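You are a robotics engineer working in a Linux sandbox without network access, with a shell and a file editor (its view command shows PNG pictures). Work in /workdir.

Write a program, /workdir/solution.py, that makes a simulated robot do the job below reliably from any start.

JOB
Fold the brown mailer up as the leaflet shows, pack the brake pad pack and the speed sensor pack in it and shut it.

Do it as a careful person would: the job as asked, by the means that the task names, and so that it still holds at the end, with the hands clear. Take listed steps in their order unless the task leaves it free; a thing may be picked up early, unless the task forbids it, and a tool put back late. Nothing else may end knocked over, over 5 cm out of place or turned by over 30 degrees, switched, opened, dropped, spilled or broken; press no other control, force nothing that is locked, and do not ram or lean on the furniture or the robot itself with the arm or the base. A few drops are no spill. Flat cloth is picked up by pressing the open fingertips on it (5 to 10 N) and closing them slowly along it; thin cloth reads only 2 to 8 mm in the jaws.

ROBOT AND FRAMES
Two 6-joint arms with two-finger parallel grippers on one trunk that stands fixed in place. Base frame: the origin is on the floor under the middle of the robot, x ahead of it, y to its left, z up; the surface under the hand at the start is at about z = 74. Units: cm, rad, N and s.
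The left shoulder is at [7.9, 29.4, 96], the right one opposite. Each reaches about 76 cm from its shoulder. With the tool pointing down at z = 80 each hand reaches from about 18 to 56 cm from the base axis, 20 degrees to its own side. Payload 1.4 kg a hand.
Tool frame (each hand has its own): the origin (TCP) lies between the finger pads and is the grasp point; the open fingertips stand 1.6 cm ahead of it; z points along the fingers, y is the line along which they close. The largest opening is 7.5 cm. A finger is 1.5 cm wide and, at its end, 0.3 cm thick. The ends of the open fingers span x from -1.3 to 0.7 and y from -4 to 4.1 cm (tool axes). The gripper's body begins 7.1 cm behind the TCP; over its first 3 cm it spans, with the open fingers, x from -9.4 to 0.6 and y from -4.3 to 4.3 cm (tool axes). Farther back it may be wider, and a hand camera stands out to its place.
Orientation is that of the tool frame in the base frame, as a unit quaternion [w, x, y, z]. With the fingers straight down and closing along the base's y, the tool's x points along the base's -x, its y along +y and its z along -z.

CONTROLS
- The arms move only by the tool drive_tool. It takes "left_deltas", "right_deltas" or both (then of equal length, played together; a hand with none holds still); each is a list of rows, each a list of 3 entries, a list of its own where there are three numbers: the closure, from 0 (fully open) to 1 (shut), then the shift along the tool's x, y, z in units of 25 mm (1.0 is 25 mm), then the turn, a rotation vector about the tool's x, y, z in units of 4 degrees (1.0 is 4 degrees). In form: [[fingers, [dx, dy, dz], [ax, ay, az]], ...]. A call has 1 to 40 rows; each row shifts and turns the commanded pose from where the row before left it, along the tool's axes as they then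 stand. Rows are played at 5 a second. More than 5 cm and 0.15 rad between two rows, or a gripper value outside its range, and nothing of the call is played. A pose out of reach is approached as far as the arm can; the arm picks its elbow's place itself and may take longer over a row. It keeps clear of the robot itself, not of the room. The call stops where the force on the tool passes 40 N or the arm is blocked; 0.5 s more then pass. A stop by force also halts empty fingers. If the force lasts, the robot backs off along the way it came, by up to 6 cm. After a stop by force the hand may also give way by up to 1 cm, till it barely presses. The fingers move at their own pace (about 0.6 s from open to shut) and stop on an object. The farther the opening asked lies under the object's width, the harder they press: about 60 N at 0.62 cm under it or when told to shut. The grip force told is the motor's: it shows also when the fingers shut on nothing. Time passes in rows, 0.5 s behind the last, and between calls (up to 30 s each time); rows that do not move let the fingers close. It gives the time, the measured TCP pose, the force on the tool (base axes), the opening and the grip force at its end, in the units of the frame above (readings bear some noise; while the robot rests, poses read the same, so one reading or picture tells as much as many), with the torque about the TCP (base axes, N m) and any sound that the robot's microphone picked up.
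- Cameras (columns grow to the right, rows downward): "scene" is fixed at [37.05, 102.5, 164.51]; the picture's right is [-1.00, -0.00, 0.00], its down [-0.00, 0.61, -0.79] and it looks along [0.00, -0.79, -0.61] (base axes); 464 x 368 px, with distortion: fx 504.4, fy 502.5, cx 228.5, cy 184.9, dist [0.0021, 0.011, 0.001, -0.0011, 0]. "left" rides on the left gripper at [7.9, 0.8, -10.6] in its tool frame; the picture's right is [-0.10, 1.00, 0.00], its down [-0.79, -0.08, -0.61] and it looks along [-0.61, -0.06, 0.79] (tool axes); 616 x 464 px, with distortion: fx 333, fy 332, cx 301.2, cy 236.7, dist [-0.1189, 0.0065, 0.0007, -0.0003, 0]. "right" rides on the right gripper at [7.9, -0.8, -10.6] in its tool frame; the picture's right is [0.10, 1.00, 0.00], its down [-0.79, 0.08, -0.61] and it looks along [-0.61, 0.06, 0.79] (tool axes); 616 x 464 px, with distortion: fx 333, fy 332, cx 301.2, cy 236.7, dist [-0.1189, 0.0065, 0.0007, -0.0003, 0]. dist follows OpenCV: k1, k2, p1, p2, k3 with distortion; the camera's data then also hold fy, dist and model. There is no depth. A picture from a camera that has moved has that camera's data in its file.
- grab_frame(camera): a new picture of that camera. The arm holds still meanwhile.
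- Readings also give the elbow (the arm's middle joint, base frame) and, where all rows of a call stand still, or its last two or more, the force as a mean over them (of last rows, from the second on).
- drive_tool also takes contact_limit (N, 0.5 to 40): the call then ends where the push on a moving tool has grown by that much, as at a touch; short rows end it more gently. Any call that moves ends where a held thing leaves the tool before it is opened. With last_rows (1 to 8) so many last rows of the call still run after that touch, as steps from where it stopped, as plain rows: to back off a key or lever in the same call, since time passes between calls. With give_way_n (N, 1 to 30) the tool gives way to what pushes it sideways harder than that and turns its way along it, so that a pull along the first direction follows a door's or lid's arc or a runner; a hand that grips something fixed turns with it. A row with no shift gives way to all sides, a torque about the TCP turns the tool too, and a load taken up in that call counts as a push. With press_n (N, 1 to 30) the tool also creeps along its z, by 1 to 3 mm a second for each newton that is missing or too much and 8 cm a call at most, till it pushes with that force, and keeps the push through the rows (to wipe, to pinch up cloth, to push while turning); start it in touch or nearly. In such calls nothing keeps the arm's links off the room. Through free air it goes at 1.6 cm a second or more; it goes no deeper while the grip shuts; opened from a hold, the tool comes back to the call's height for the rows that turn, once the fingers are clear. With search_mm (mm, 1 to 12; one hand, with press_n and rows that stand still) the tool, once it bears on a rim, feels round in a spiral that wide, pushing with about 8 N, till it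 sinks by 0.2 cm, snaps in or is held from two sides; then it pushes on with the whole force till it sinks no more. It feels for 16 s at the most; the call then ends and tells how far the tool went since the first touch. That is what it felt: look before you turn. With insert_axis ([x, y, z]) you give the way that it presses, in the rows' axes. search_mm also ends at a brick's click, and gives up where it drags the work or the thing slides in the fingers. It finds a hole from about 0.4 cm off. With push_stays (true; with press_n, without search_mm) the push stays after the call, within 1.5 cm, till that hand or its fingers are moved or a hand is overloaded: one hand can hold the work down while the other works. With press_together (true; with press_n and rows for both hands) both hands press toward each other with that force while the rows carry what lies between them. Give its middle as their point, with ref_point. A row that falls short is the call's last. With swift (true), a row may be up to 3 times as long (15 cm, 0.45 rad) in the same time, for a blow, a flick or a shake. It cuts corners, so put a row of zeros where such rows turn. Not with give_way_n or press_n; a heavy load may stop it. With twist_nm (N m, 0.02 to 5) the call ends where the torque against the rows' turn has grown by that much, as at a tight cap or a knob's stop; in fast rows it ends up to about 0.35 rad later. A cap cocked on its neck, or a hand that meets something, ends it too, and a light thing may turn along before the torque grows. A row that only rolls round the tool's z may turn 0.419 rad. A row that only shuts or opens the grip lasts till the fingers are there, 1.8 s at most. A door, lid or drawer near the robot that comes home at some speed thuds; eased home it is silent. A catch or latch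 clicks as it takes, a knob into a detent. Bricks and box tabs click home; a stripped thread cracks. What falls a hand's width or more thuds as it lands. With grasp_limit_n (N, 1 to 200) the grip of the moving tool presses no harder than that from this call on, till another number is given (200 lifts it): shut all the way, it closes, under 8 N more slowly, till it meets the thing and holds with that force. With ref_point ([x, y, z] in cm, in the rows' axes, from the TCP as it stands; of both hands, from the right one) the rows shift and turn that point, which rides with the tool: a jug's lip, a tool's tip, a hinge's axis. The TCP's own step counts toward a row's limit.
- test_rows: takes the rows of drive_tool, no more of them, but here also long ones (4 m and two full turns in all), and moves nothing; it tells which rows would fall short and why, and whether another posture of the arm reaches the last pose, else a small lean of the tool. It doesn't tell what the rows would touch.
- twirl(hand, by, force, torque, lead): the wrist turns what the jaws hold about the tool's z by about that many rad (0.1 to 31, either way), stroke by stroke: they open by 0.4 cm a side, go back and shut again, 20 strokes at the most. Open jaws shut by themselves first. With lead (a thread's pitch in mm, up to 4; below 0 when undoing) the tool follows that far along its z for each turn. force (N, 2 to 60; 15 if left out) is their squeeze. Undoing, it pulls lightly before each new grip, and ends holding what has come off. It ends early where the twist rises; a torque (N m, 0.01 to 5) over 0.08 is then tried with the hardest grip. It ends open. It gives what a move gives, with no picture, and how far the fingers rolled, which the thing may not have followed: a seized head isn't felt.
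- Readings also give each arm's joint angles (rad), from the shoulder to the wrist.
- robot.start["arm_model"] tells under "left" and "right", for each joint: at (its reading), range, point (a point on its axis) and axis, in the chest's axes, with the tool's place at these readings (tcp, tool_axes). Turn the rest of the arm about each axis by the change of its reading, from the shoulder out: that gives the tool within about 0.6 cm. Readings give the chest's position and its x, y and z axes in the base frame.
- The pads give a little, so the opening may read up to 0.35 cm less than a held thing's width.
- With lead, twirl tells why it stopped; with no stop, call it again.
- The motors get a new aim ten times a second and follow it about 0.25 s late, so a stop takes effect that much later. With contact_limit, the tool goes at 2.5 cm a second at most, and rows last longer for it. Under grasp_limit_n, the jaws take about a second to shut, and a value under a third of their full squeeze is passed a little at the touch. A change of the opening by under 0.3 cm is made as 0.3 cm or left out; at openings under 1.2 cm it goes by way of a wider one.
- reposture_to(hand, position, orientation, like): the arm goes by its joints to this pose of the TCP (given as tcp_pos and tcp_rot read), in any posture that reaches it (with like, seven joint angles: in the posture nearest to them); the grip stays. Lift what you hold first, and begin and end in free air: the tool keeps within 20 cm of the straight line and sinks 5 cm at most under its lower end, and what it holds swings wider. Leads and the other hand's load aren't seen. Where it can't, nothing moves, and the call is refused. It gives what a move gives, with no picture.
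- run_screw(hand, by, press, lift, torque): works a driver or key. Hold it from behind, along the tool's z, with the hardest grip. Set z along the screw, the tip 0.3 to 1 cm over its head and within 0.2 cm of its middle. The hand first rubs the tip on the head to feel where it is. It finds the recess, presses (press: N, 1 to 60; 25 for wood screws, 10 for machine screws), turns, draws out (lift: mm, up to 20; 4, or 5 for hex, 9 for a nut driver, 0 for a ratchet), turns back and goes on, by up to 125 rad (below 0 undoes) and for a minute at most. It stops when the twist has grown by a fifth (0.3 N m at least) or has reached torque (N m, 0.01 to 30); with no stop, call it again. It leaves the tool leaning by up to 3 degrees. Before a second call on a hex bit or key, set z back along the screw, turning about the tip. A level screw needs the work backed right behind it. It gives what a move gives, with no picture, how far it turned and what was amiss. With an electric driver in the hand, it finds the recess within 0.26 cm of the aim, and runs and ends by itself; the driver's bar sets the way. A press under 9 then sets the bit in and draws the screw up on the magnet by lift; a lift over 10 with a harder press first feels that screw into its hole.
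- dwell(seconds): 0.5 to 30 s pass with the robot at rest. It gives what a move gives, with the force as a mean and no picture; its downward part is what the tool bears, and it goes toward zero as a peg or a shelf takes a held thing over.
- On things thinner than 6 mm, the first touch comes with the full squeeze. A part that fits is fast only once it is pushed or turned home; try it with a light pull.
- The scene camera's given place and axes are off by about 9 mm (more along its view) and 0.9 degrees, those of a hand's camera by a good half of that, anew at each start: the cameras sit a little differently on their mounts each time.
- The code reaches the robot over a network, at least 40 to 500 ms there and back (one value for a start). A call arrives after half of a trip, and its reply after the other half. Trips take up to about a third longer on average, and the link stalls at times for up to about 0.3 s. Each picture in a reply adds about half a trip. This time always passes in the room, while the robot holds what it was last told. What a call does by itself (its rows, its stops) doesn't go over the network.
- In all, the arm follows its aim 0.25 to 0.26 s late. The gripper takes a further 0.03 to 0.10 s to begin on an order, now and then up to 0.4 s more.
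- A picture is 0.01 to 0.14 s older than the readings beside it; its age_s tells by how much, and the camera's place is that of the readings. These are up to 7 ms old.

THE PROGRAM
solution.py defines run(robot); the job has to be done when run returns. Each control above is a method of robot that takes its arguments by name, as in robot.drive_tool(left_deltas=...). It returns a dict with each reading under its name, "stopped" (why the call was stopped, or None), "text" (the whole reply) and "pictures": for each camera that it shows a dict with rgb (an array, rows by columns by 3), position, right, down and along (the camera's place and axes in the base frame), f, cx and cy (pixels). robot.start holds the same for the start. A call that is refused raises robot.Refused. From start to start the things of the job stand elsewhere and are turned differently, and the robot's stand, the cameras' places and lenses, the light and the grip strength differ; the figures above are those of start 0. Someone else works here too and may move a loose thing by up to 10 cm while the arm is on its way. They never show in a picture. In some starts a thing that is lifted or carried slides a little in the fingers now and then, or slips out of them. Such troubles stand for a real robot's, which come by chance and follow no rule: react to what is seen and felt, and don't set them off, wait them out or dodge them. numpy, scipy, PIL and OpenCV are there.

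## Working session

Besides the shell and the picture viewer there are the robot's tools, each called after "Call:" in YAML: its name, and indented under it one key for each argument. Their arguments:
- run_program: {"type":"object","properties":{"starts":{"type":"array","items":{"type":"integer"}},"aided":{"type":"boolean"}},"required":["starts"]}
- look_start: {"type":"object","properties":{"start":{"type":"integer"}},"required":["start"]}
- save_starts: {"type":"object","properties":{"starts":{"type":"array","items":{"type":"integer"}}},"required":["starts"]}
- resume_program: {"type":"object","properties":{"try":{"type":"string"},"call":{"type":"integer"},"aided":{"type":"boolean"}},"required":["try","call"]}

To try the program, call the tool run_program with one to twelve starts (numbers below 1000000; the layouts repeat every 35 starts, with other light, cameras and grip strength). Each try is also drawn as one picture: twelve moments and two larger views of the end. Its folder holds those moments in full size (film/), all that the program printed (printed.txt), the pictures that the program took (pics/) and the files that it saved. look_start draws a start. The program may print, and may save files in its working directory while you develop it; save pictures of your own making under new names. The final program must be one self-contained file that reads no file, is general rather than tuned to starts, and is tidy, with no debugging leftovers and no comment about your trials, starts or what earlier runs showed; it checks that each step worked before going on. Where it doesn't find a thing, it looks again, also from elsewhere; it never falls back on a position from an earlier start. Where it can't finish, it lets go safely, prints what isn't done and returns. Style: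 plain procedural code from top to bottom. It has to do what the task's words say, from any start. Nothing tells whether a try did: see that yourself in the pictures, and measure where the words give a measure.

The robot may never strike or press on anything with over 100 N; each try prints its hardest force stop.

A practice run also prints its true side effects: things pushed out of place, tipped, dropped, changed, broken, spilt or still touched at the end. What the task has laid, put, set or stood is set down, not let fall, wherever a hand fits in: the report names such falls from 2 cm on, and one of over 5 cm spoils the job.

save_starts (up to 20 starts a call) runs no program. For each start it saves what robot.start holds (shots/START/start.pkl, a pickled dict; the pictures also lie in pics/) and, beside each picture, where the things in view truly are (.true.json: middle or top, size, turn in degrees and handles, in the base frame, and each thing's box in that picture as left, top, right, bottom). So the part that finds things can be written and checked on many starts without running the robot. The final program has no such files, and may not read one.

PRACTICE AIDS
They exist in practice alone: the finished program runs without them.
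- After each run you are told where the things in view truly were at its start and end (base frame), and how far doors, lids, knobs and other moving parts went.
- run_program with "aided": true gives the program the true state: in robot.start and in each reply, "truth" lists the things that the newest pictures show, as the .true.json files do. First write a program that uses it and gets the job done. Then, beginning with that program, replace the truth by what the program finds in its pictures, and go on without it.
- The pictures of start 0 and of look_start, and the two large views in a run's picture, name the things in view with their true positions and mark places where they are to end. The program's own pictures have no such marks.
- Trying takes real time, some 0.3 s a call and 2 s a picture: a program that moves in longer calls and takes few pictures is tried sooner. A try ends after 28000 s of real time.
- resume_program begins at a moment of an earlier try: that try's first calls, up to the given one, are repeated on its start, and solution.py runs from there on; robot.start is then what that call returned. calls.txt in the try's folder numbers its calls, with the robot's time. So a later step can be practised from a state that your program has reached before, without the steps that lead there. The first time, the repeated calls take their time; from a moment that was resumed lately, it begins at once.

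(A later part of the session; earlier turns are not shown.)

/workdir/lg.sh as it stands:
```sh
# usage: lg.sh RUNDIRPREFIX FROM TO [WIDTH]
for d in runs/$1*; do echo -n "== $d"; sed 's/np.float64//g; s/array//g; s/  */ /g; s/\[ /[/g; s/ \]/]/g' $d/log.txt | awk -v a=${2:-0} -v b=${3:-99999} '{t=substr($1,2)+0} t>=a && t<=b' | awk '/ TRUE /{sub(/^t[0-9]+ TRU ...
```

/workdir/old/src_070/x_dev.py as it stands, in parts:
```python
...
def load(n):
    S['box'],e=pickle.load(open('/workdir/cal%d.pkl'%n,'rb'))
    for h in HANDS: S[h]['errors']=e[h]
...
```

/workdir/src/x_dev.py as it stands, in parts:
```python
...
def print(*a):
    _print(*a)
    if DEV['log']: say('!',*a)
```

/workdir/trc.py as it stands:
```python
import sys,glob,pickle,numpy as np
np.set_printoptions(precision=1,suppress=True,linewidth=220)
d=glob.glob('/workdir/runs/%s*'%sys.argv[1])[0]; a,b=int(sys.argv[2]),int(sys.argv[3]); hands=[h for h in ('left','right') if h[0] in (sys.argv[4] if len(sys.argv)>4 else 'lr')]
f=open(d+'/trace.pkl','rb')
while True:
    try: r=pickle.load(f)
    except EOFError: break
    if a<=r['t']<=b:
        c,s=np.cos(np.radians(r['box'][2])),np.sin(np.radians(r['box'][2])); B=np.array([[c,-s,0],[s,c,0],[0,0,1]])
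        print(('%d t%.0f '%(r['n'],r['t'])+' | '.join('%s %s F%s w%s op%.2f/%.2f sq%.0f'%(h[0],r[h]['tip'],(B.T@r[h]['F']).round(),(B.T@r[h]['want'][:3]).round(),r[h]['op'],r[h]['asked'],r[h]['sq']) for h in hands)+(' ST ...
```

```bash
cd /workdir; cat src/a_arm.py
```

```text
"""Folds a mailer from its flat blank, lays two packs in it and shuts it.

The mailer is a model of hinged panels. Its pose and its crease angles are fitted to the hand cameras' pictures,
together with the arms' own errors. A step is a way of fingertip stops in the mailer's frame (origin in the middle
of the base, y toward the lid); the hands stand so that they keep clear, and the step is repeated until the pictures
show that it is done. Lengths are in cm, forces in N, creases and headings in degrees, joints in rad.
"""

import re

import cv2
import numpy as np
from scipy.optimize import least_squares
from scipy.spatial.transform import Rotation

TABLE = 74.0
HANDS = ("left", "right")
SIDE = {"left": 1, "right": -1}
OTHER = {"left": "right", "right": "left"}
DOWN = np.diag([-1.0, 1.0, -1.0])
TIP = 1.6
JAW = 7.5
BACKLASH = np.array([3.2, 1.5, 0.5, 3.3, 3.3, 4.5]) * 1e-3
DRAG_UP = np.array([6.0, 23.0, 13.0, 22.0, 19.0, 19.0]) * 1e-3
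DRAG_DOWN = np.array([6.0, 29.0, 20.0, 24.0, 20.0, 19.0]) * 1e-3
STIFFNESS = np.array([80.0, 80.0, 80.0, 10.0, 10.0, 10.0])
# An arm's errors: joint offsets, camera shift and turn, sag of four joints, shoulder shift and turn.
ERROR_MEAN = np.r_[np.zeros(12), 0.008, 0.009, 0.011, -0.005, 0, 0, 0, 0, -0.008, 0]
ERROR_SPREAD = np.r_[0.012, 0.02, 0.02, 0.035, 0.035, 0.04, [0.5] * 3, [0.008] * 3, [0.006] * 4, 0.6, 0.4, 0.25, [0.006] * 3]

S = {}


class Hitch(Exception):
    """A step could not be done this time."""


# ---------------------------------------------------------------- geometry

def turn(axis, degrees):
    return Rotation.from_euler(axis, degrees, degrees=True).as_matrix()


def spin(vector):
    return cv2.Rodrigues(np.asarray(vector, float))[0]


def unspin(R):
    return Rotation.from_matrix(R).as_rotvec()


def unit(v):
    v = np.asarray(v, float)
    return v / np.linalg.norm(v)


def frame(z, x):
    z = unit(z)
    x = unit(np.asarray(x, float) - z * np.dot(x, z))
    return np.c_[x, np.cross(z, x), z]


def wrap(degrees):
    return (degrees + 180.0) % 360.0 - 180.0


# ---------------------------------------------------------------- the arms

def about(axis, angle):
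    """The turn about one of the three axes, for any number of angles."""
    R = np.zeros(np.shape(angle) + (3, 3))
    a, b = (axis + 1) % 3, (axis + 2) % 3
    R[..., axis, axis] = 1
    R[..., a, a] = R[..., b, b] = np.cos(angle)
    R[..., b, a] = np.sin(angle)
    R[..., a, b] = -R[..., b, a]
    return R


def links(hand, q):
    """The shoulder, the elbow, the forearm's end and the wrist, for any number of postures."""
    slopes = np.stack([0 * q[..., 0] + np.pi / 2, q[..., 1], q[..., 1] + q[..., 2] - 0.2402, q[..., 1:4].sum(-1)])
    lengths = np.array([2, 26.4, 25.22, 7.4]).reshape((4,) + (1,) * (q.ndim - 1))
    out, up = np.cumsum(lengths * np.sin(slopes), 0), np.cumsum(lengths * np.cos(slopes), 0)
    return np.stack([6 + out * np.cos(q[..., 0]), 30 * SIDE[hand] + out * np.sin(q[..., 0]), 96 + up], -1)


def forward(hand, q):
    """The TCP's pose at the given joint angles, as the robot reckons it."""
    R = about(2, q[..., 0]) @ about(1, q[..., 1:4].sum(-1) - np.pi) @ about(0, q[..., 4]) @ about(2, q[..., 5]) @ DOWN
    return links(hand, q)[3] + 16.63 * R[..., 2] + 4.4 * R[..., 0], R


def inverse(hand, p, R):
    """The joint angles for poses, and the room that is left to the nearest limit (below 0: out of reach)."""
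    w = p - 16.63 * R[..., 2] - 4.4 * R[..., 0] - [6, 30 * SIDE[hand], 96]
    yaw = np.arctan2(w[..., 1], w[..., 0])
    M = about(2, -yaw) @ R @ DOWN
    pitch, roll = np.arctan2(M[..., 0, 2], M[..., 2, 2]), np.arctan2(M[..., 1, 0], M[..., 1, 1])
    lean = -np.arcsin(np.clip(M[..., 1, 2], -1, 1))
    out, up = np.hypot(w[..., 0], w[..., 1]) - 2 + 7.4 * np.sin(pitch), w[..., 2] + 7.4 * np.cos(pitch)
    span = np.hypot(out, up)
    bend = np.arccos(np.clip((span ** 2 - 26.4 ** 2 - 25.22 ** 2) / (2 * 26.4 * 25.22), -1, 1))
    shoulder = np.arctan2(out, up) - np.arctan2(25.22 * np.sin(bend), 26.4 + 25.22 * np.cos(bend))
    elbow = bend + 0.2402
    q = np.stack([yaw, shoulder, elbow, pitch - shoulder - elbow + np.pi, lean, roll], -1)
    return q, np.min([(51.62 - span) / 10, 1.536 - abs(q[..., 3]), 1.536 - abs(lean), 2.06 - abs(roll), 3.05 - elbow], 0)


def deflection(q, errors):
    """How far the links stand from what the motors read: offsets, and sag under their own weight."""
    pitch = q[1] + q[2] + q[3] - np.pi
    wrist = -np.sin(pitch) * (7.4 + 5.6 * np.cos(q[4]))
    elbow = wrist + 50.4 * np.sin(q[1] + q[2] - 0.2402)
    shoulder = elbow + 92.4 * np.sin(q[1])
    load = np.array([shoulder / 100, elbow / 50, wrist / 10, np.sin(q[4]) * np.cos(pitch)])
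    return errors[:6] + np.r_[0, errors[12:16] * load, 0]


def true_pose(hand, q, lag=0.0, errors=None):
    errors = S[hand]["errors"] if errors is None else errors
    p, R = forward(hand, q + deflection(q, errors) - BACKLASH * lag)
    foot, lean = np.array([6, 30 * SIDE[hand], 92.0]), spin(errors[19:22])
    return foot + lean @ (p - foot) + errors[16:19], lean @ R


def joints_for(hand, p, R):
    """The motor angles that truly bring the TCP to a pose, and the room left to the limits."""
    errors = S[hand]["errors"]
    foot, lean = np.array([6, 30 * SIDE[hand], 92.0]), spin(errors[19:22])
    q, room = inverse(hand, foot + lean.T @ (p - errors[16:19] - foot), lean.T @ R)
    q = q - deflection(q - deflection(q, errors), errors)
    return q, min(room, 1.536 - abs(q[3]), 1.536 - abs(q[4]), 2.06 - abs(q[5]))


def effort(hand, q, force):
    """How far the motors have to aim beyond any number of postures for the fingertips to push with a force and a torque."""
    if not np.any(force):
        return 0 * q
    (p, R), (moved, turned) = forward(hand, q[..., None, :]), forward(hand, q[..., None, :] + 1e-5 * np.eye(6))
    twist = (turned @ np.swapaxes(R, -1, -2))[..., [2, 0, 1], [1, 2, 0]]
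    return ((moved - p + TIP * (turned - R)[..., 2]) @ force[:3] / 100 + twist @ force[3:]) / 1e-5 / STIFFNESS


def listen(reply):
    S["clicks"] += str(reply.get("heard")).count("click")
    return reply


def take_readings(reply):
    S["reply"] = listen(reply)
    for hand in HANDS:
        arm, j, side = S[hand], reply[hand + "_joint angles"], SIDE[hand]
        arm["q"] = np.array([-side * j[0], j[1], j[3], j[4], side * (j[5] - np.pi / 2), side * j[6]])
        arm["opening"], arm["squeeze"] = reply[hand + "_opening"], reply[hand + "_finger_force"]
        arm.setdefault("aim", arm["q"].copy())
        arm.setdefault("asked", arm["opening"])
        pull = arm["aim"] - arm["q"] - effort(hand, arm["q"], arm["force"])
        arm["lag"] = np.clip(pull / np.where(pull > 0, DRAG_UP, DRAG_DOWN), -1, 1)


def set_up(robot):
    S.clear()
    S.update(robot=robot, box=np.array([200.0, 0, 0]), home=np.array([43.0, 0, -90]), folds=dict(FLAT), packs={}, clicks=0, fixed={}, attempt=0,
             inside=np.full(GRID.shape[:2], 99.0), apart=np.full(GRID.shape[:2], 99.0),
             spread=np.diag(np.r_[np.zeros(FOLDS.stop), ERROR_SPREAD, ERROR_SPREAD] ** 2))
    for hand in HANDS:
        S[hand] = {"errors": ERROR_MEAN.copy(), "force": np.zeros(6), "load": 0.0, "whites": [], "outmost": 2.0}
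    take_readings(robot.start)


def pose_of(hand):
    """Where the fingertips truly are, and the tool's axes."""
    p, R = true_pose(hand, S[hand]["q"], S[hand]["lag"])
    return p + TIP * R[:, 2], R


def rows_for(aims):
    """For each hand, the rows that take it through its list of (motor aim, opening), and the aims before and after each row."""
    count = max(len(steps) for steps in aims.values())
    steps = {hand: [(S[hand]["aim"], None)] + list(s) + [s[-1]] * (count - len(s)) for hand, s in aims.items()}
    rows, ends = {hand: [] for hand in aims}, {hand: [s[0]] for hand, s in steps.items()}
    for k in range(count):
        parts = 1
        for hand, s in steps.items():
            (p0, R0), (p1, R1) = forward(hand, s[k][0]), forward(hand, s[k + 1][0])
            parts = max(parts, int(max(np.linalg.norm(p1 - p0) / 4.6, np.linalg.norm(unspin(R0.T @ R1)) / 0.14)) + 1)
        for hand, s in steps.items():
            between, closure = np.linspace(s[k][0], s[k + 1][0], parts + 1), float(np.clip(1 - s[k + 1][1] / JAW, 0, 1))
            for q0, q1 in zip(between[:-1], between[1:]):
                (p0, R0), (p1, R1) = forward(hand, q0), forward(hand, q1)
                rows[hand].append([closure, (R0.T @ (p1 - p0) / 2.5).tolist(), (np.degrees(unspin(R0.T @ R1)) / 4).tolist()])
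                ends[hand].append((q1, s[k + 1][1]))
    return rows, ends


def take_stop(reason, moving):
    """A stop takes the load off both hands; after a harmless one, a hand that was holding the work takes it up again."""
    # A light pinch reads as a lost thing, and a hard push together with the joints' friction as an overload.
    pushing_hard = [hand + " hand): the force" for hand in HANDS if np.linalg.norm(S[hand]["force"][:3]) > 14.5]
    S["harmless"] = any(why in reason for why in ["left the tool", "blocked"] + pushing_hard)
    holding = {hand: [(q, S[hand]["asked"]) for q in np.linspace(S[hand]["q"], S[hand]["aim"], 6)[1:]]
               for hand in HANDS if S["harmless"] and hand not in moving and S[hand]["force"].any()}
    for hand in HANDS:
        S[hand].update(aim=S[hand]["q"].copy(), force=S[hand]["force"] * (hand in holding))
    if holding and not play(holding):
        S["harmless"] = False


def play(aims):
    """Plays, for each hand named, a list of (motor aim, opening). Says whether all of it was played."""
    rows, ends = rows_for(aims)
    total = len(next(iter(rows.values())))
    for first in range(0, total, 40):
        reply = S["robot"].drive_tool(**{hand + "_deltas": rows[hand][first:first + 40] for hand in rows})
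        short = re.search(r"as far as the arm can: row (\d+).*?short by ([\d.]+) cm", reply["text"])
        played = first + int(short[1]) if short else min(first + 40, total)
        for hand in rows:
            (before, _), (aim, asked) = ends[hand][played - 1:played + 1]
            missed = min(float(short[2]) / (2.5 * np.linalg.norm(rows[hand][played - 1][1]) + 0.01), 1) if short else 0
            S[hand].update(aim=aim + missed * (before - aim), asked=asked)
        take_readings(reply)
        dev_reply(reply)
        if reply["stopped"]:
            take_stop(reply["stopped"], rows)
            return False
        if short:
            S["harmless"] = False
            for hand in rows:
                S[hand]["force"] = np.zeros(6)
            return False
    return True


def within_limits(q):
    return np.clip(q, [-2.5, -1.5, 0.27, -1.53, -1.53, -2.05], [2.5, 2.05, 3.04, 1.53, 1.53, 2.05])


def against_friction(hand, route):
    """For a route of (posture, opening, force), motor aims that lead each joint by its friction and its load."""
    arm = S[hand]
    lag, before, aims = arm["lag"], arm["q"], []
    for q, opening, force in route:
        lag = np.clip(lag + (q - before) / 0.003, -1, 1)
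        before, arm["force"] = q, force
        lead = lag * (np.where(lag > 0, DRAG_UP, DRAG_DOWN) + BACKLASH) + effort(hand, q, force)
        aims.append((within_limits(q + lead), opening))
    return aims


def stop(tip, R=np.eye(3), opening=0.0, force=(0, 0, 0), step=1.5, exact=0.0, **more):
    """A point on a hand's way: step is its pace there in cm a row, exact how near it has to come."""
    return dict(tip=np.asarray(tip, float), R=R, opening=opening, force=np.r_[force, 0, 0, 0.0][:6], step=step, exact=exact, **more)


def route_through(hand, way):
    route, last = [], stop(*pose_of(hand), opening=S[hand]["asked"], force=S[hand]["force"])
    for goal in way:
        swing = unspin(last["R"].T @ goal["R"])
        rows = max(np.linalg.norm(goal["tip"] - last["tip"]) / goal["step"], np.linalg.norm(swing) / min(0.13, 0.1 * goal["step"]),
                   np.linalg.norm(goal["force"] - last["force"]) / 3, abs(goal["opening"] - last["opening"]) / goal["step"] / 1.5)
        rows = goal.get("rows", int(rows) + 1)
        for t in np.arange(1, rows + 1) / rows:
            tip, opening, force = [last[key] + (goal[key] - last[key]) * t for key in ("tip", "opening", "force")]
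            R = last["R"] @ spin(swing * t)
            q, room = joints_for(hand, tip - TIP * R[:, 2], R)
            if room < -0.1:
                raise Hitch("a pose is out of the %s arm's reach" % hand)
            route.append((q, opening, force))
        last = goal
    return route


def move(hand, way):
    """Takes the fingertips along a way of stops. Says whether nothing stopped them."""
    first = 0
    for k, goal in enumerate(way):
        if goal["exact"] or goal.get("pause") or S.get('verbose',0)>1 or k == len(way) - 1:
            for _ in range(3):
                aims = against_friction(hand, route_through(hand, way[first:k + 1]))
                if play({hand: aims + aims[-1:] * int(goal.get("pause", 0) / 0.2)}):
                    break
                first += int(np.argmin([np.linalg.norm(pose_of(hand)[0] - s["tip"]) for s in way[first:k + 1]]))
                if not S["harmless"] or np.linalg.norm(pose_of(hand)[0] - way[first]["tip"]) > 3:
                    return False
            if goal["exact"]:
                settle(hand, goal)
            dev_stop(hand, goal)
            if np.linalg.norm(pose_of(hand)[0] - goal["tip"]) > goal.get("near", 99):
                return False
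            first = k + 1
    return True


def settle(hand, goal, tries=4):
    """Corrects each joint by what it still misses."""
    arm = S[hand]
    wanted = joints_for(hand, goal["tip"] - TIP * goal["R"][:, 2], goal["R"])[0]
    for _ in range(tries):
        if not goal["exact"] < np.linalg.norm(pose_of(hand)[0] - goal["tip"]) < goal.get("mend", 1.2):
            break
        miss = wanted - (arm["q"] - BACKLASH * arm["lag"])
        drag = np.where(miss > 0, DRAG_UP, -DRAG_DOWN)
        rest = arm["q"] + effort(hand, arm["q"], arm["force"])
        aim = np.where((arm["aim"] - rest) / drag > 0.4, arm["aim"] + miss, rest + miss + 0.8 * drag)
        aim = np.where(np.abs(miss) > [0.0012, 0.0015, 0.0015, 0.003, 0.004, 0.01], aim, arm["aim"])
        if not play({hand: [(within_limits(aim), arm["asked"])]}):
            break


def jaws(hand, opening, rows=2):
    play({hand: [(S[hand]["aim"], opening)] * rows})


def wait(seconds):
    take_readings(S["robot"].dwell(seconds=seconds))
```

```bash
cd /workdir; cat > t.py <<'EOF'
import pickle,cv2,numpy as np
d=pickle.load(open('runs/136_start25/obs_0484.pkl','rb'))
ims=[]
for r in d['raws']:
    im=cv2.imdecode(r['picture']['rgb'],1); ims.append(im[::-1,::-1,::-1])
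    print(r['hand'],[(t['name'],t['centre'],t.get('yaw'),t.get('tilt')) for t in r['truth'] if 'pack' in t['name']])
cv2.imwrite('v/a.png',np.hstack(ims))
EOF
python3 t.py; sh lg.sh 136_start25 1010 1060 200; python3 trc.py 136_start25 1015 1050 r
```

```text
right [('brake pad pack', [42.0, 3.0, 75.1], 175.0, 0), ('speed sensor pack', [41.9, -3.0, 81.9], -5.0, 14)]
left [('brake pad pack', [42.0, 3.0, 75.1], 175.0, 0), ('speed sensor pack', [41.9, -3.0, 81.9], -5.0, 14)]
== runs/136_start25
t1010 pack brake (([41.4, 4.3, 73.8]), -1, (1.7), (0.53)) ([42.0, 3.0, 75.1], 175.0)
t1010 obs470 lr 0.94 [40.7 0. -93.6] err[-0.7 0.2 0.8]  M470
t1010 plan right 0.89 [0. -1. 0.] tilt30 az90 
t1017 pack speed (([40.4, -42. , 74.]), 161, (1.7), (0.08)) ([40.4, -41.9, 74.8], -19.0)
t1036 obs484 rl 0.90 [40.7 -0.1 -93.5] err[-0.8 0. 0.9] 
t1036 slid [-0.7 3.3 -4.4] {'at': ([45.2, -2.5, 78.]), 'yaw': (85.22887972997144), 'size': ([8.5, 4.5, 1.7]), 'miss': (0.4311877179264607)}
t1043 ! pack the speed sensor pack: the right hand was held up
t1058 obs497 lr 0.94 [41. 0.2 -92.7] err[-0.8 0.1 0.8]  M497
t1058 pack speed (([39.5, -3. , 73.7]), -9, (1.7), (0.56)) ([40.4, -2.3, 75.1], -4.0)
t1058 plan left 0.93 [0. 0. 0.] tilt20 az60 
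471 t1017 r [42.1 1.2 7.9] F[4 8 -1] w[0 0 0] op7.06/7.10 sq0
473 t1019 r [41.7 1.1 2.9] F[2 1 4] w[0 0 0] op7.06/7.10 sq0
474 t1020 r [41.5 1.4 2.9] F[-1 -6 2] w[0 0 0] op7.06/7.10 sq0
475 t1022 r [41.9 1.2 0.6] F[-0 1 6] w[0 0 0] op7.06/7.10 sq0
476 t1024 r [41.8 1.4 0.6] F[-0 -7 3] w[0 0 0] op4.42/3.95 sq45
477 t1026 r [41.8 1.6 9.7] F[1 -1 -5] w[0 0 0] op4.37/3.95 sq34
478 t1032 r [3.4 -1 9.1] F[7 -6 0] w[0 0 0] op4.37/3.95 sq34
479 t1033 r [2.3 0.1 10.1] F[8 -6 -0] w[0 0 0] op4.37/3.95 sq34
480 t1034 r [3.5 -0.8 9.1] F[1 -1 2] w[0 0 0] op4.37/3.95 sq34
481 t1035 r [3.4 -1 9] F[5 -4 1] w[0 0 0] op4.37/3.95 sq34
482 t1036 r [3 -0.4 9.2] F[5 -2 1] w[0 0 0] op4.37/3.95 sq33
485 t1039 r [3.1 -3.7 10.6] F[-7 7 -2] w[0 0 0] op4.37/3.95 sq34
486 t1040 r [3.1 -3.7 10.6] F[4 -3 -0] w[0 0 0] op4.37/3.95 sq34
487 t1041 r [3.1 -3.8 10.4] F[6 -7 -1] w[0 0 0] op4.37/3.95 sq33
488 t1042 r [2.8 -3.6 10.3] F[9 -7 -1] w[0 0 0] op4.37/3.95 sq34
489 t1043 r [2.6 -2.5 3.9] F[-0 -1 9] w[0 0 0] op4.37/3.95 sq34
490 t1045 r [2.3 -2.3 3.9] F[1 -0 8] w[0 0 0] op4.37/3.95 sq34
491 t1046 r [2.1 -1.7 3.6] F[-0 -2 12] w[0 0 0] op4.37/3.95 sq34
492 t1047 r [1.9 -1.7 3.7] F[-2 2 2] w[0 0 0] op4.37/3.95 sq34
493 t1049 r [1.9 -1.7 3.7] F[-1 1 1] w[0 0 0] op5.38/5.35 sq0
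```

View /workdir/v/a.png

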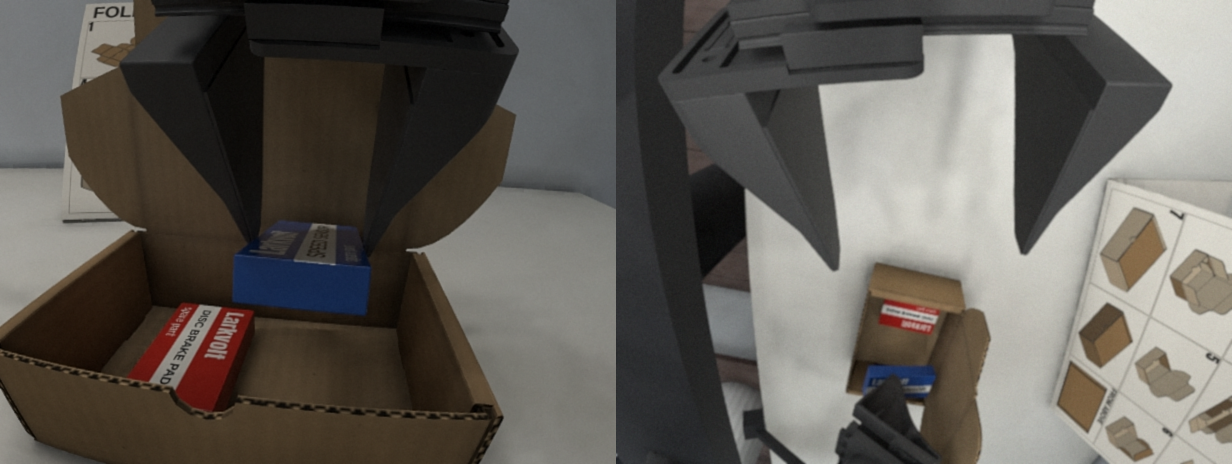

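```bash
cd /workdir; cat src/f_cam.py
```

```text
# ---------------------------------------------------------------- cameras

BRAKE, SENSOR = "brake pad pack", "speed sensor pack"
PACKS = {BRAKE: np.array([7.5, 4.8, 1.7]), SENSOR: np.array([8.5, 4.5, 1.7])}


def project(view, points):
    d = (np.asarray(points, float) - view["p"]) @ view["R"]
    depth = np.maximum(d[..., 2], 1e-3)
    x, y = d[..., 0] / depth, d[..., 1] / depth
    k1, k2, p1, p2 = view["dist"][:4]
    r2 = np.minimum(x * x + y * y, 2.6)
    k = 1 + k1 * r2 + k2 * r2 * r2
    u = view["f"] * (x * k + 2 * p1 * x * y + p2 * (r2 + 2 * x * x)) + view["cx"]
    v = view["fy"] * (y * k + p1 * (r2 + 2 * y * y) + 2 * p2 * x * y) + view["cy"]
    return np.clip(np.stack([u, v], -1), -1e4, 1e4)


def rays_through(view, uv):
    """The rays through pixels, in the camera's axes."""
    lens = np.array([[view["f"], 0, view["cx"]], [0, view["fy"], view["cy"]], [0, 0, 1.0]])
    flat = cv2.undistortPoints(np.asarray(uv, float).reshape(-1, 1, 2), lens, view["dist"])[:, 0]
    return np.c_[flat, np.ones(len(flat))]


def sample(image, uv, outside=0.0):
    uv = np.asarray(uv, np.float32)
    if not uv.size:
        return uv[..., 0]
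    return cv2.remap(image, uv[..., 0], uv[..., 1], cv2.INTER_LINEAR, borderValue=outside).reshape(uv.shape[:-1])


def mount(hand, errors):
    """The hand camera's place and axes in the tool frame."""
    along = unit([-0.609, -0.059 * SIDE[hand], 0.791])
    R = frame(along, [-0.097 * SIDE[hand], 0.995, 0.0])
    return np.array([7.9, 0.8 * SIDE[hand], -10.6]) + errors[6:9], spin(errors[9:12]) @ R


def camera_pose(view, errors):
    p, R = true_pose(view["hand"], view["q"], view["lag"], errors)
    at, axes = mount(view["hand"], errors)
    return p + R @ at, R @ axes


def arms_in(view):
    """Where the hand's own fingers and the other arm hide things in a picture."""
    hand, other = view["hand"], S[OTHER[view["hand"]]]
    at, axes = mount(hand, S[hand]["errors"])
    p, R = forward(hand, view["q"])
    own = (dict(view, p=p + R @ at, R=R @ axes), *arm_balls(hand, view["q"], view["opening"]), 0.3, LIMBS[:3])
    others = (view, *arm_balls(OTHER[hand], other["q"] + deflection(other["q"], other["errors"]), other["opening"]), 1.0, LIMBS)
    mask, angles = np.zeros(view["layers"].shape[1:], np.uint8), np.arange(8) * np.pi / 4
    for eye, centres, radii, margin, limbs in (own, others):
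        ring = np.c_[np.cos(angles), np.sin(angles)] @ eye["R"][:, :2].T
        for limb in limbs:
            limb = limb[(centres[limb] - eye["p"]) @ eye["R"][:, 2] > 3]
            if len(limb):
                uv = project(eye, centres[limb, None] + (radii[limb, None, None] + margin) * ring)
                cv2.fillConvexPoly(mask, cv2.convexHull(uv.reshape(-1, 2).astype(np.int32)), 1)
    return mask


def layered(picture):
    """A picture as layers of light, yellow and red, with the colour of its brightest part and its camera."""
    image = np.log(cv2.GaussianBlur(np.asarray(picture["rgb"], np.float32), (0, 0), 0.7) + 8)
    layers = np.stack([image.mean(2), image[..., 1] - image[..., 2], image[..., 0] - image[..., 1]])
    coarse = layers[:, ::4, ::4]
    return {"layers": layers, "white": np.median(coarse[:, coarse[0] >= np.percentile(coarse[0], 85)], axis=1),
            "p": np.array(picture["position"]), "R": np.array([picture["right"], picture["down"], picture["along"]]).T,
            "f": picture["f"], "fy": picture.get("fy", picture["f"]), "cx": picture["cx"], "cy": picture["cy"],
            "dist": np.array(picture.get("dist", [0.0] * 5), float)}


def paints_in(light, yellow, red):
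    return {BRAKE: opened((red - yellow > 0.33) & (light > -1.8), 2), SENSOR: opened((yellow < -0.25) & (red < -0.1), 2)}


def scene_view():
    view = layered(listen(S["robot"].grab_frame(camera="scene"))["pictures"]["scene"])
    return dict(view, paints=paints_in(*view["layers"] - view["white"][:, None, None]))


def view_of(hand, picture):
    """A hand camera's picture, with the arm's posture and what the arms hide."""
    arm = S[hand]
    view = dict(layered(picture), hand=hand, q=arm["q"], lag=arm["lag"], opening=arm["opening"])
    arm["whites"].append(view["white"])
    view["p"], view["R"] = camera_pose(view, arm["errors"])
    view["hidden"] = arms_in(view)
    return developed(view)


def developed(view):
    """Sets a view's colours against the table's white, and marks where it shows card."""
    whites = np.array(S[view["hand"]]["whites"])
    white = np.median(whites[whites[:, 0] > whites[:, 0].max() - 0.4], axis=0)
    light, yellow, red = view["layers"] - white[:, None, None]
    card = np.clip(yellow / 0.3, 0, 1) * ((red > -0.03) & (red < 0.65))
    paints = paints_in(light, yellow, red)
    hidden = np.any([view["hidden"]] + [hull_of(largest(grown(paint, 7))) | grown(paint, 7) for paint in paints.values()], 0)
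    clear = (~hidden | (cv2.erode(card, np.ones((3, 3))) > 0.6)).astype(np.float32)
    grid = np.mgrid[4:light.shape[1]:9, 4:light.shape[0]:9].reshape(2, -1).T
    votes = np.clip(3 * sample(card, grid) - 1.5, -0.5, 0.5) * sample(clear, grid)
    view["p"], view["R"] = camera_pose(view, S[view["hand"]]["errors"])
    return dict(view, light=light, yellow=yellow, red=red, card=card, paints=paints, clear=clear,
                rays=rays_through(view, grid[votes != 0]), votes=votes[votes != 0])


def look(hand):
    """A view from a hand's camera, once its arm is at rest."""
    for _ in range(3):
        picture = listen(S["robot"].grab_frame(camera=hand))["pictures"][hand]
        p, R = forward(hand, S[hand]["q"])
        if np.linalg.norm(picture["position"] - p - R @ mount(hand, ERROR_MEAN)[0]) < 0.45:
            break
        wait(0.6)
    return view_of(hand, picture)


# ---------------------------------------------------------------- following the mailer in the pictures

def bounds_table():
    """The planes that bound the panels (owner, normal, limit), and points along their edges (owner, place, two normals)."""
    planes, edges = [], []
    for k, panel in enumerate(PANELS.values()):
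        planes += [(k, *normal, 0, limit) for normal, limit in zip(panel["normals"], panel["limits"])]
        planes += [(k, 0, 0, 1, 2 * MID), (k, 0, 0, -1, 0)]
        for a, b, normal in zip(panel["corners"], np.roll(panel["corners"], -1, 0), panel["normals"]):
            count = int(np.linalg.norm(b - a) / 0.7)
            edges += [(k, *(a + (b - a) * (i + 0.5) / count), MID + face * MID, *normal, 0, 0, 0, face) for i in range(count) for face in (1, -1)]
    return np.array(planes), np.array(edges)


PLANES, EDGES = bounds_table()
LINEAGE = np.eye(len(PANELS))
for _index, _panel in enumerate(PANELS.values()):
    if _panel["parent"]:
        LINEAGE[_index] += LINEAGE[list(PANELS).index(_panel["parent"])]
FOLDS = slice(3, 3 + len(PANELS))
ERRORS = {hand: slice(FOLDS.stop + k * len(ERROR_MEAN), FOLDS.stop + (k + 1) * len(ERROR_MEAN)) for k, hand in enumerate(HANDS)}
# How far joints and camera may be off in one picture alone, and how far an arm's errors may change between two looks.
JITTER = np.r_[0.001 + 0.5 * BACKLASH, [0.03] * 3, [0.0005] * 3]
DRIFT = np.r_[[0.0015] * 6, [0.0001] * 10, [0.05] * 3, [0.0001] * 3]


def placed(box, folds):
    """The panels' turns and shifts in the base frame."""
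    origin, B = box_frame(box)
    places = list(folded(folds).values())[1:]
    return B @ np.array([R for R, _ in places]), origin + np.array([t for _, t in places]) @ B.T


def first_hits(eye, rays, R, t):
    """Which panel each ray from the eye meets first (-1: none), and at what multiple of its length."""
    owner = PLANES[:, 0].astype(int)
    normals = np.einsum("pij,pj->pi", R[owner], PLANES[:, 1:4])
    slope = (normals @ rays.T + 1e-12).astype(np.float32)
    at = (PLANES[:, 4] + ((t[owner] - eye) * normals).sum(1)).astype(np.float32)[:, None] / slope
    spans = [(np.where(slope[owner == k] < 0, at[owner == k], 0).max(0), np.where(slope[owner == k] < 0, 1e9, at[owner == k]).min(0)) for k in range(len(R))]
    depth = np.array([np.where(enter < leave, enter, 1e9) for enter, leave in spans])
    return np.where(depth.min(0) < 1e9, depth.argmin(0), -1), depth.min(0)


def seen_edges(view, R, t):
    """The points of the panels' edges that should show in a picture."""
    owner = EDGES[:, 0].astype(int)
    points, side, face = np.einsum("nij,nkj->kni", R[owner], EDGES[:, 1:].reshape(-1, 3, 3))
    points = points + t[owner]
    rays, along, uv = points - view["p"], np.cross(side, face), project(view, points)
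    out = np.cross(along, rays)
    keep = ((side * rays).sum(1) * (face * rays).sum(1) < 0) & (np.linalg.norm(out, axis=1) > 0.3 * np.linalg.norm(rays, axis=1))
    keep &= (rays @ view["R"][:, 2] > 3) & (sample(view["clear"], uv) > 0.9)
    out *= (np.sign((out * (side + face)).sum(1)) / np.linalg.norm(out, axis=1))[:, None]
    owner, points, rays, along, uv, out = [a[keep] for a in (owner, points, rays, along, uv, out)]
    pixel = rays @ view["R"][:, 2:] / view["f"]
    inside = first_hits(view["p"], rays - 0.7 * pixel * out, R, t)[0]
    outside, beyond = first_hits(view["p"], rays + (3 * pixel + 0.1) * out, R, t)
    level = (np.abs((R[outside, :, 2] * R[owner, :, 2]).sum(1)) > 0.9) & (np.abs(((points - t[outside]) * R[outside, :, 2]).sum(1) - MID) < 0.6)
    keep = (inside == owner) & ((outside < 0) | (~level & ((beyond - 1) * np.linalg.norm(rays, axis=1) > -0.8)))
    across = (project(view, points + 0.01 * along) - uv)[:, ::-1] * [1, -1]
    across /= np.linalg.norm(across, axis=1)[:, None]
    gain = ((project(view, points + 0.01 * out) - uv) * across).sum(1)[:, None] / 0.01
    edges = dict(owner=owner, points=points, uv=uv, across=across * np.sign(gain), pull=out * np.abs(gain), rim=outside < 0)
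    return {key: value[keep] for key, value in edges.items()}


def find_edges(view, edges, span):
    """How many pixels off its place each edge is found within a span, and how plain it is (0 to 1)."""
    steps = np.linspace(-1, 1, 33) * np.reshape(span, (-1, 1))
    half = np.maximum(1.5, np.reshape(span, (-1, 1)) / 16)
    inner, outer = [edges["uv"][:, None] + (steps + shift)[..., None] * edges["across"][:, None] for shift in (-half, half)]
    card, clear = sample(view["card"], inner), sample(view["clear"], 2 * outer - inner) * sample(view["clear"], inner)
    rim = card - sample(view["card"], outer)
    shade = np.abs(sample(view["light"], inner) - sample(view["light"], outer)) * card * sample(view["card"], outer)
    plain = np.where(edges["rim"][:, None], rim, np.tanh(shade / 0.25)) * clear
    best = (plain * np.exp(-np.linspace(-1, 1, 33) ** 2)).argmax(1)[:, None]
    top, steps = np.take_along_axis(plain, best, 1), np.broadcast_to(steps, plain.shape)
    weight = np.maximum(plain - 0.6 * top, 1e-9) * (np.abs(steps - np.take_along_axis(steps, best, 1)) < 1.6 * half)
    return (weight * steps).sum(1) / weight.sum(1), np.clip(top[:, 0], 0, 1)


def likeness(views, box, folds, fine=True):
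    """How well a state of the mailer explains some pictures."""
    R, t = placed(box, folds)
    total = 0.0
    for view in views:
        pick = slice(None, None, 1 if fine else 4)
        total += view["votes"][pick] @ (first_hits(view["p"], view["rays"][pick] @ view["R"].T, R, t)[0] >= 0)
        if fine:
            total += (find_edges(view, seen_edges(view, R, t), 2.5)[1] - 0.4).sum()
    return total


def belief():
    return np.r_[S["box"], [S["folds"][name] for name in PANELS], S["left"]["errors"], S["right"]["errors"]]


def believe(x, spread):
    S.update(box=x[:3].copy(), folds={name: max(angle, -25 * ("ear" in name)) for name, angle in zip(PANELS, x[FOLDS])}, spread=spread)
    for hand in HANDS:
        S[hand]["errors"] = x[ERRORS[hand]].copy()


def slopes(view, errors, edges, box, R, t):
    """How the edges move in a picture with the mailer's pose, its folds and the arm's errors."""
    pull, points = edges["pull"], edges["points"]
    if "slopes" not in view:
        moved = [camera_pose(view, errors + 1e-4 * e) for e in np.eye(len(errors))]
        view["slopes"] = np.array([np.r_[p - view["p"], unspin(axes @ view["R"].T)] for p, axes in moved]).T / 1e-4
    hinges = t + np.einsum("kij,kj->ki", R, [panel["crease"] for panel in PANELS.values()])
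    axes = np.einsum("kij,kj->ki", R, [panel["axis"] for panel in PANELS.values()])
    by_fold = np.einsum("nki,ki->nk", np.cross(points[:, None] - hinges, pull[:, None]), axes) * LINEAGE[edges["owner"]]
    by_heading = np.cross(points - box_frame(box)[0], pull)[:, 2]
    return np.c_[pull[:, :2], np.radians(np.c_[by_heading, by_fold])], -np.c_[pull, np.cross(points - view["p"], pull)] @ view["slopes"]


def fit(views, start, spread):
    """Fits the mailer and the arms' errors to the edges in some pictures, from a belief and its spread.

    Gives the new belief, its spread, and the share of the mailer's outline that was found in its place.
    """
    size = len(start)
    prior = np.diag(np.r_[np.zeros(size), np.tile(JITTER, len(views))] ** 2)
    prior[:size, :size] = spread
    weights, change = np.linalg.inv(prior), np.zeros(len(prior))
    for shrink in (1, 0.55, 0.3, 0.15, 0.07, 0, 0):
        x = start + change[:size]
        R, t = placed(x[:3], dict(zip(PANELS, x[FOLDS])))
        rows = []
        for k, view in enumerate(views):
            own = slice(size + len(JITTER) * k, size + len(JITTER) * (k + 1))
            errors = x[ERRORS[view["hand"]]].copy()
            errors[:len(JITTER)] += change[own]
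            view["p"], view["R"] = camera_pose(view, errors)
            edges = seen_edges(view, R, t)
            J = np.zeros((len(edges["rim"]), len(prior)))
            J[:, :FOLDS.stop], by_error = slopes(view, errors, edges, x[:3], R, t)
            J[:, ERRORS[view["hand"]]], J[:, own] = by_error, by_error[:, :len(JITTER)]
            span = np.maximum(shrink * np.minimum(2.5 * np.sqrt(((J @ prior) * J).sum(1)), 60), 3.5)
            off, plain = find_edges(view, edges, span)
            noise = np.hypot(np.maximum(0.7, span / 4), 0.06 * np.linalg.norm(edges["pull"], axis=1)) * np.where(edges["rim"], 1, 1.8)
            rows.append(np.c_[off, noise, (plain > 0.3) & (edges["rim"] | (span < 8)), edges["rim"], J])
        rows = np.concatenate(rows)
        (off, noise, used, rim), J = rows[:, :4].T, rows[:, 4:]
        step = np.zeros(len(prior))
        for _ in range(4):
            w = used / (noise ** 2 + (off - J @ step) ** 2) / 4
            information = J.T @ (J * w[:, None]) + weights
            step = np.linalg.solve(information, J.T @ (w * off) - weights @ change)
        change += step
    found = (rim * used * (np.abs(off - J @ step) < 2 * noise)).sum()
    return start + change[:size], np.linalg.inv(information)[:size, :size], found / (rim.sum() + 10)


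def loosened(stir, worked=()):
    """The belief's spread after the mailer may have been stirred, and some creases have been worked."""
    bends = [0.05 if name in S["fixed"] else 0.2 if name == "base" else stir * min(0.4 + S["folds"][name] / 8, 3) for name in PANELS]
    spread = S["spread"] + np.diag(np.r_[stir * np.array([0.7, 0.7, 2.5]), bends, DRIFT, DRIFT] ** 2)
    for creases in worked:
        together = 10.0 * np.isin(list(PANELS), creases)
        spread[FOLDS, FOLDS] += np.outer(together, together)
    return spread


def fix(angles):
    """Notes creases that can no longer move."""
    S["fixed"].update(angles)
    S["folds"].update(angles)
    for name in angles:
        k = FOLDS.start + list(PANELS).index(name)
        S["spread"][k] = S["spread"][:, k] = 0


def searched(views, x):
    """The belief with the mailer wherever, near its last place, it covers the most card in some pictures."""
    x, folds = x.copy(), dict(zip(PANELS, x[FOLDS]))
    for step, reach in ((np.array([3.5, 3.5, 15]), (4, 4, 2)), (np.array([1.2, 1.2, 5]), (2, 2, 2))):
        boxes = x[:3] + step * (np.array(list(np.ndindex(*[2 * n + 1 for n in reach]))) - reach)
        x[:3] = max(boxes, key=lambda box: likeness(views, box, folds, fine=False))
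    return x


def track(views, worked=None, stir=1.0):
    """Updates the belief from some pictures; each crease that was worked is sought among some angles. Says whether they fit."""
    worked = {creases: angles for creases, angles in (worked or {}).items() if creases not in S["fixed"]}
    start, spread = belief(), loosened(stir, worked)
    for lost in (False, True):
        if lost:
            for view in views:
                view["p"], view["R"] = camera_pose(view, S[view["hand"]]["errors"])
            start, spread = searched(views, start), loosened(2.0, worked)
        x, after, share = fit(views, start, spread)
        if any(len(angles) for angles in worked.values()):
            folds = dict(zip(PANELS, x[FOLDS]))
            for creases, angles in worked.items():
                names = np.atleast_1d(creases).tolist()
                trials = [folds] + [dict(folds, **dict(zip(names, np.broadcast_to(angle, len(names))))) for angle in angles]
                folds = max(trials, key=lambda trial: likeness(views, x[:3], trial))
            x, after, share = fit(views, np.r_[x[:3], list(folds.values()), start[FOLDS.stop:]], spread)
        S["share"] = share
        if share > 0.6:
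            believe(x, after)
            return True
    return False


FINGER_ENDS = np.array([[0.45, -3.9, TIP], [0.45, 3.9, TIP]])


def fit_fingers(hand, views):
    """Corrects the camera's place on a hand by where the open fingers end in its pictures, in which only they stay dark."""
    def ends_at(errors):
        return project(dict(views[0], **dict(zip("pR", mount(hand, errors)))), FINGER_ENDS).ravel()

    gray, ends = np.exp(np.percentile([view["light"] for view in views], 90, axis=0)).astype(np.float32), []
    for u, v in ends_at(ERROR_MEAN).reshape(2, 2).astype(int):
        patch = cv2.resize(gray[v - 55:v + 75, u - 55:u + 55], None, fx=4, fy=4)
        ground, finger = np.percentile(patch, [70, 4])
        mask = cv2.morphologyEx((patch < finger + 0.45 * (ground - finger)).astype(np.uint8), cv2.MORPH_OPEN, np.ones((9, 9)))
        _, labels, stats, _ = cv2.connectedComponentsWithStats(mask)
        rows, columns = np.nonzero(labels == 1 + stats[1:, 4].argmax())
        ends += [u - 55.5 + (columns[rows < rows.min() + 10].mean() + 0.5) / 4, v - 55.5 + rows.min() / 4]
    errors, spread, J = S[hand]["errors"], S["spread"], np.zeros((4, len(S["spread"])))
    J[:, ERRORS[hand]] = np.array([ends_at(errors + 1e-4 * e) - ends_at(errors) for e in np.eye(len(errors))]).T / 1e-4
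    gain = spread @ J.T @ np.linalg.inv(J @ spread @ J.T + 0.6 ** 2 * np.eye(4))
    believe(belief() + gain @ (ends - ends_at(errors)), spread - gain @ J @ spread)
```

```bash
cd /workdir; cat src/l_lid.py; grep -n "^def " src/k_fold.py src/d_model.py
```

```text
# ---------------------------------------------------------------- the lid

PALM = 8.7
PINCHED = 132


def while_steadied(side, way, options):
    """One hand takes the front wall on one side, slides the box home and holds it down, while the other goes a way."""
    home, holder, reach = S["home"], "right" if side > 0 else "left", [dict(s, sway=0.0) for s in gripping_front(1)]
    held = over_front(S["folds"]["front"], 1, force=-12 * UP, box=home, sway=0.0)
    choices = shifted(grips([0, 1], range(-60, 61, 10), 25 * side), [(side * x, 0, 0, 0) for x in (2, 4, 6)])
    plan = choose([dict(s, box=home) for s in way], options, [held] * len(way) + reach, choices, hands=[OTHER[holder]])
    follow(plan["other"], reach)
    S["box"] = home.copy()
    go(plan["other"], [dict(held, force=held["force"] / 6, exact=0.3), held])
    follow(plan, way)
    let_go(holder, 3.5)


def at_wing(side, angle, opening, lid=0.0, push=0.0, out=0.0, **more):
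    """The stop of a hand that has one fingertip on a wing's outer face and the other behind the lid."""
    name = "wing" + MARK[side]
    x, _, z = on_panel(name, [11.6 * side, 0, 0], dict(FLAT, **{name: angle}))
    folds = {name: np.clip(angle, S["folds"][name] * (angle < 90), 172), "lid": S["folds"]["lid"] + lid}
    force = push * np.array([-side * np.sin(np.radians(angle)), -np.cos(np.radians(angle)), 0])
    return riding("lid", [x + side * out, 17.0, z - opening / 2], folds, opening=opening, force=force, grip=(name, "lid"), sway=0.03, **more)


def fold_wing(side):
    """A wing is swept round and pinched nearly flat on the lid, so that it springs back square."""
    name = "wing" + MARK[side]
    now = S["folds"][name]
    behind = [dict(at_wing(side, now - 30, 3.0, out=out, exact=0.3 * (out == 0)), grip=()) for out in (6, 0)]
    stiff = max(1 - now / 80, 0) * (1, 0.75, 1.2)[S["attempt"] % 3]
    sweep = [at_wing(side, angle, opening, stiff * lid, stiff * push, step=0.6, exact=0.25, mend=2.5) for angle, opening, lid, push in (
        (20, 3, 11, 1), (38, 3.6, 15, 1.3), (56, 4.4, 14, 1.5), (80, 5.2, 7, 2), (105, 5.2, 0, 3), (130, 4.2, 0, 3)) if angle > now + 5]
    pinch = [at_wing(side, 148, 2.2, step=0.6), at_wing(side, 161, 1.35 if now < 70 else 1.2, step=0.6, pause=3)]
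    leave = [at_wing(side, a, w, step=1) for a, w in ((140, 3.6), (110, 5.2), (85, 5.2))] + [at_wing(side, 85, 5.2, out=5)]
    leave = [dict(s, folds={name: max(s["folds"][name], 96)}) for s in leave]
    options = shifted(grips([-side, 0], [side * p for p in range(5, 71, 5)], 35 * side), [(0, 0, 0, 0), (0, -1.2, 0, 0.3)])
    while_steadied(-side, behind + sweep + pinch + leave, options)
    S["folds"][name] = 95


def crease_tuck():
    """The tuck is gripped and bent forward as far as the wrist goes."""
    def at(tuck, out=0.0, **more):
        return riding("tuck", [0, 23.9 + out, MID], {"tuck": tuck}, force=[0, (tuck - now) / 50, 0], grip=("tuck", "lid"), sway=0.03, **more)

    now = S["folds"]["tuck"]
    way = [at(now, 6, opening=4), at(now, opening=4, exact=0.2), at(now, rows=4, pause=0.2)] + [at(a) for a in np.linspace(now, 78, 5)[1:]]
    way += [dict(s, force=np.zeros(6)) for s in (at(42), at(42, opening=4, pause=0.2), at(42, 6, opening=4))]
    while_steadied(1 if S["home"][1] > 0 else -1, way, shifted(grips([0, -1], range(-60, 61, 10)), [(x, 0, 0, abs(x) / 30) for x in (-4, 0, 4)]))
    S["folds"]["tuck"] = 38


def palm_tuck():
    """The open hand comes down over the lid, and its palm presses the tuck's edge down."""
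    def at(tuck, lean, force=0.0, up=0.0, **more):
        folds, R = {"tuck": tuck, "lid": 0.0}, turn("x", lean)
        edge = on_panel("tuck", [0, 27.5, 0], dict(S["folds"], **folds))
        return stop(edge + R @ [0, 1.7, up - PALM], R, JAW, -force * R[:, 2], 0.8, folds=folds, clasp=("tuck", "lid"), sway=0.03, **more)

    now = S["folds"]["tuck"]
    way = [at(now, 32, up=PALM + 1), at(now, 20, up=4.5), at(now, 12, up=1, exact=0.3)]
    way += [at(*a) for a in ((60, 14, 2), (80, 24, 3.8), (100, 29, 4.2)) if a[0] > now]
    way += [at(119, 29, 8, pause=1), at(95, 27, 2), at(68, 20, up=0.5), at(68, 32, up=PALM + 1)]
    follow(choose(way, shifted(straddles([0, 1, 0], [0]), [(x, 0, 0, abs(x) / 30) for x in range(-8, 9, 2)])), way)
    S["folds"]["tuck"] = 63


def over_lid(name, spot, lid, tuck, lean, gape, force=0.0, **more):
    """The stop of a hand that straddles the crease between lid and tuck, with one fingertip on one of them, so far from that crease."""
    R, way = turn("x", lean), 1 if name == "tuck" else -1
    tip = on_panel(name, [0, 22.43 + way * spot, 0], dict(S["folds"], lid=lid, tuck=tuck)) + way * gape / 2 * R[:, 1]
    return stop(tip, R, gape, -force * R[:, 2], folds={"lid": lid, "tuck": tuck}, grip=("lid", "tuck"), sway=0.0, **dict(dict(step=0.8), **more))


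def swing_lid():
    """The lid and the tuck are pinched to a V and swung down until the tuck is in the box; one finger then presses the lid home."""
    now, tuck = S["folds"]["lid"], S["folds"]["tuck"]
    lid, first = max(now, 14), over_lid("tuck", 3.0, now, tuck, max(now - 3, 11), 4.6)
    way = [dict(first, tip=first["tip"] + up * first["R"][:, 2], exact=exact) for up, exact in ((4, 0), (0.6, 0.2))]
    way += [over_lid("tuck", 3.0, (now + lid) / 2, (tuck + 117) / 2, lid - 3, 4.6, 1.6), over_lid("tuck", 3.0, lid, 117, lid - 3, 4.2, 3.2, exact=0.2, mend=2),
            over_lid("tuck", 2.9, lid, PINCHED, lid - 3, 2.7, 3, step=0.4, exact=0.2, mend=2)]
    way += [over_lid("tuck", 2.9, a, PINCHED, a - 8 - a / 12, 2.7, 1, exact=0.3, mend=2) for a in (30, 44, 56, 66, 74) if a > lid + 6]
    way += [over_lid("lid", 2.0, *at, step=0.3, exact=0.25) for at in ((77, 118, 46, 2.8, 1), (78, 102, 31, 3.0, 2), (80, 100, 18, 4.5, 3))]
    way += [over_lid("lid", 2.2, *at, step=0.3) for at in ((84, 100, 11, 6.5, 5), (90, 95, 6, 6.5, 8))]
    way += [over_lid("lid", 2.2, 91, 95, 6, 6.5, 14, pause=7.0), over_lid("lid", 2.2, 88, 95, 6, 6.5, step=0.3)]
    way.append(dict(way[-1], tip=way[-1]["tip"] + 7 * UP, step=1.5))
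    follow(choose(way, shifted(straddles([0, 1, 0], range(-30, 31, 10)), [(x, 0, 0, abs(x) / 20) for x in (-2, 0, 2)])), way)
    S["folds"].update(lid=90, tuck=90)


def lid_gape(view):
    """The angle of the dark wedge that shows between a side wall and a lid that is not quite down."""
    def light(x, y, z):
        points = np.stack(np.broadcast_arrays(np.sign(to_mailer(view["p"])[0]) * x, y, z), -1)
        return sample(view["light"], project(view, origin + points @ B.T))

    (origin, B), y, z = box_frame(S["box"]), np.linspace(-4.2, 4.2, 9)[:, None], np.arange(5.5, 9, 0.05)
    dark = light(8.3, y, z) < (np.median(light(3, y, 6 + 0 * z)) + np.median(light(9.6, y, z - 4.5))) / 2
    return -np.degrees(np.polyfit(y[:, 0], 0.05 * dark.sum(1), 1)[0])


def lid_is_shut():
    return S["folds"]["lid"] > 76 and np.mean([lid_gape(look(hand)) for hand in HANDS]) < 0.3


def press_lid():
    """A closed hand presses the lid home."""
    def at(lid, force=0.0, up=0.0, **more):
        folds = {"lid": lid, "tuck": 100}
        return stop(on_panel("lid", [0, 20.6, -0.3], dict(S["folds"], **folds)) + up * UP, force=-force * UP, folds=folds,
                    touch=("lid", "tuck"), sway=0.0, **more)

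    now = min(S["folds"]["lid"], 80)
    way = [at(now, up=4), at(now, up=0.7, exact=0.3), at(82, 3, step=0.5), at(89, 6, step=0.3), at(91, 14, pause=20), at(88, step=0.3),
           at(now, up=4, step=0.6)]
    follow(choose(way, pokes([0, 1], (-60, -30, 0, 30, 60), (0, 15, 30), 10)), way)
    S["folds"].update(lid=90, tuck=90)
src/k_fold.py:9:def front_lift_way():
src/k_fold.py:27:def on_front(base, back, front, down=0.0, ahead=0.0, inward=0.0):
src/k_fold.py:33:def walls_way(raised):
src/k_fold.py:49:def plan_walls():
src/k_fold.py:59:def raise_walls():
src/k_fold.py:88:def over_front(front, height, **more):
src/k_fold.py:92:def gripping_front(height=0.0):
src/k_fold.py:97:def carry_box(goal):
src/k_fold.py:116:def pushing(name, spot, angle, force=0.0, **more):
src/k_fold.py:122:def overbend_front(side):
src/k_fold.py:145:def hold_stop(front=UPRIGHT, down=12.0, **more):
src/k_fold.py:149:def release():
src/k_fold.py:159:def while_held(way, options, side):
src/k_fold.py:176:def fold_ear(name):
src/k_fold.py:195:def flap_stop(side, x, z, tilt, opening, angles, push=(0, 0), **more):
src/k_fold.py:206:def raise_side(side):
src/k_fold.py:224:def on_ear(side, back, out=0.0, down=0.0, **more):
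src/k_fold.py:230:def on_wall(side, out=0.0, down=0.0, **more):
src/k_fold.py:235:def rolled(side):
src/k_fold.py:239:def squeezing(side, z, opening, down=0.0):
src/k_fold.py:243:def leading(side, angle, opening, push=0.0):
src/k_fold.py:251:def seat_tabs(plan, side):
src/k_fold.py:260:def steady_across(side, way, options):
src/k_fold.py:276:def roll_side(side):
src/d_model.py:5:def panel_table():
src/d_model.py:41:def box_frame(box):
src/d_model.py:46:def folded(folds):
src/d_model.py:56:def on_panel(name, point, folds):
src/d_model.py:61:def gaps_to_card(points, folds):
src/d_model.py:74:def cell(points):
src/d_model.py:79:def gap_to_things(points):
src/d_model.py:84:def distance_out(mask):
src/d_model.py:90:def largest(mask):
src/d_model.py:95:def hull_of(mask):
src/d_model.py:102:def opened(mask, size):
src/d_model.py:106:def grown(mask, size):
src/d_model.py:112:def finger_balls():
src/d_model.py:129:def arm_balls(hand, q, opening):
```

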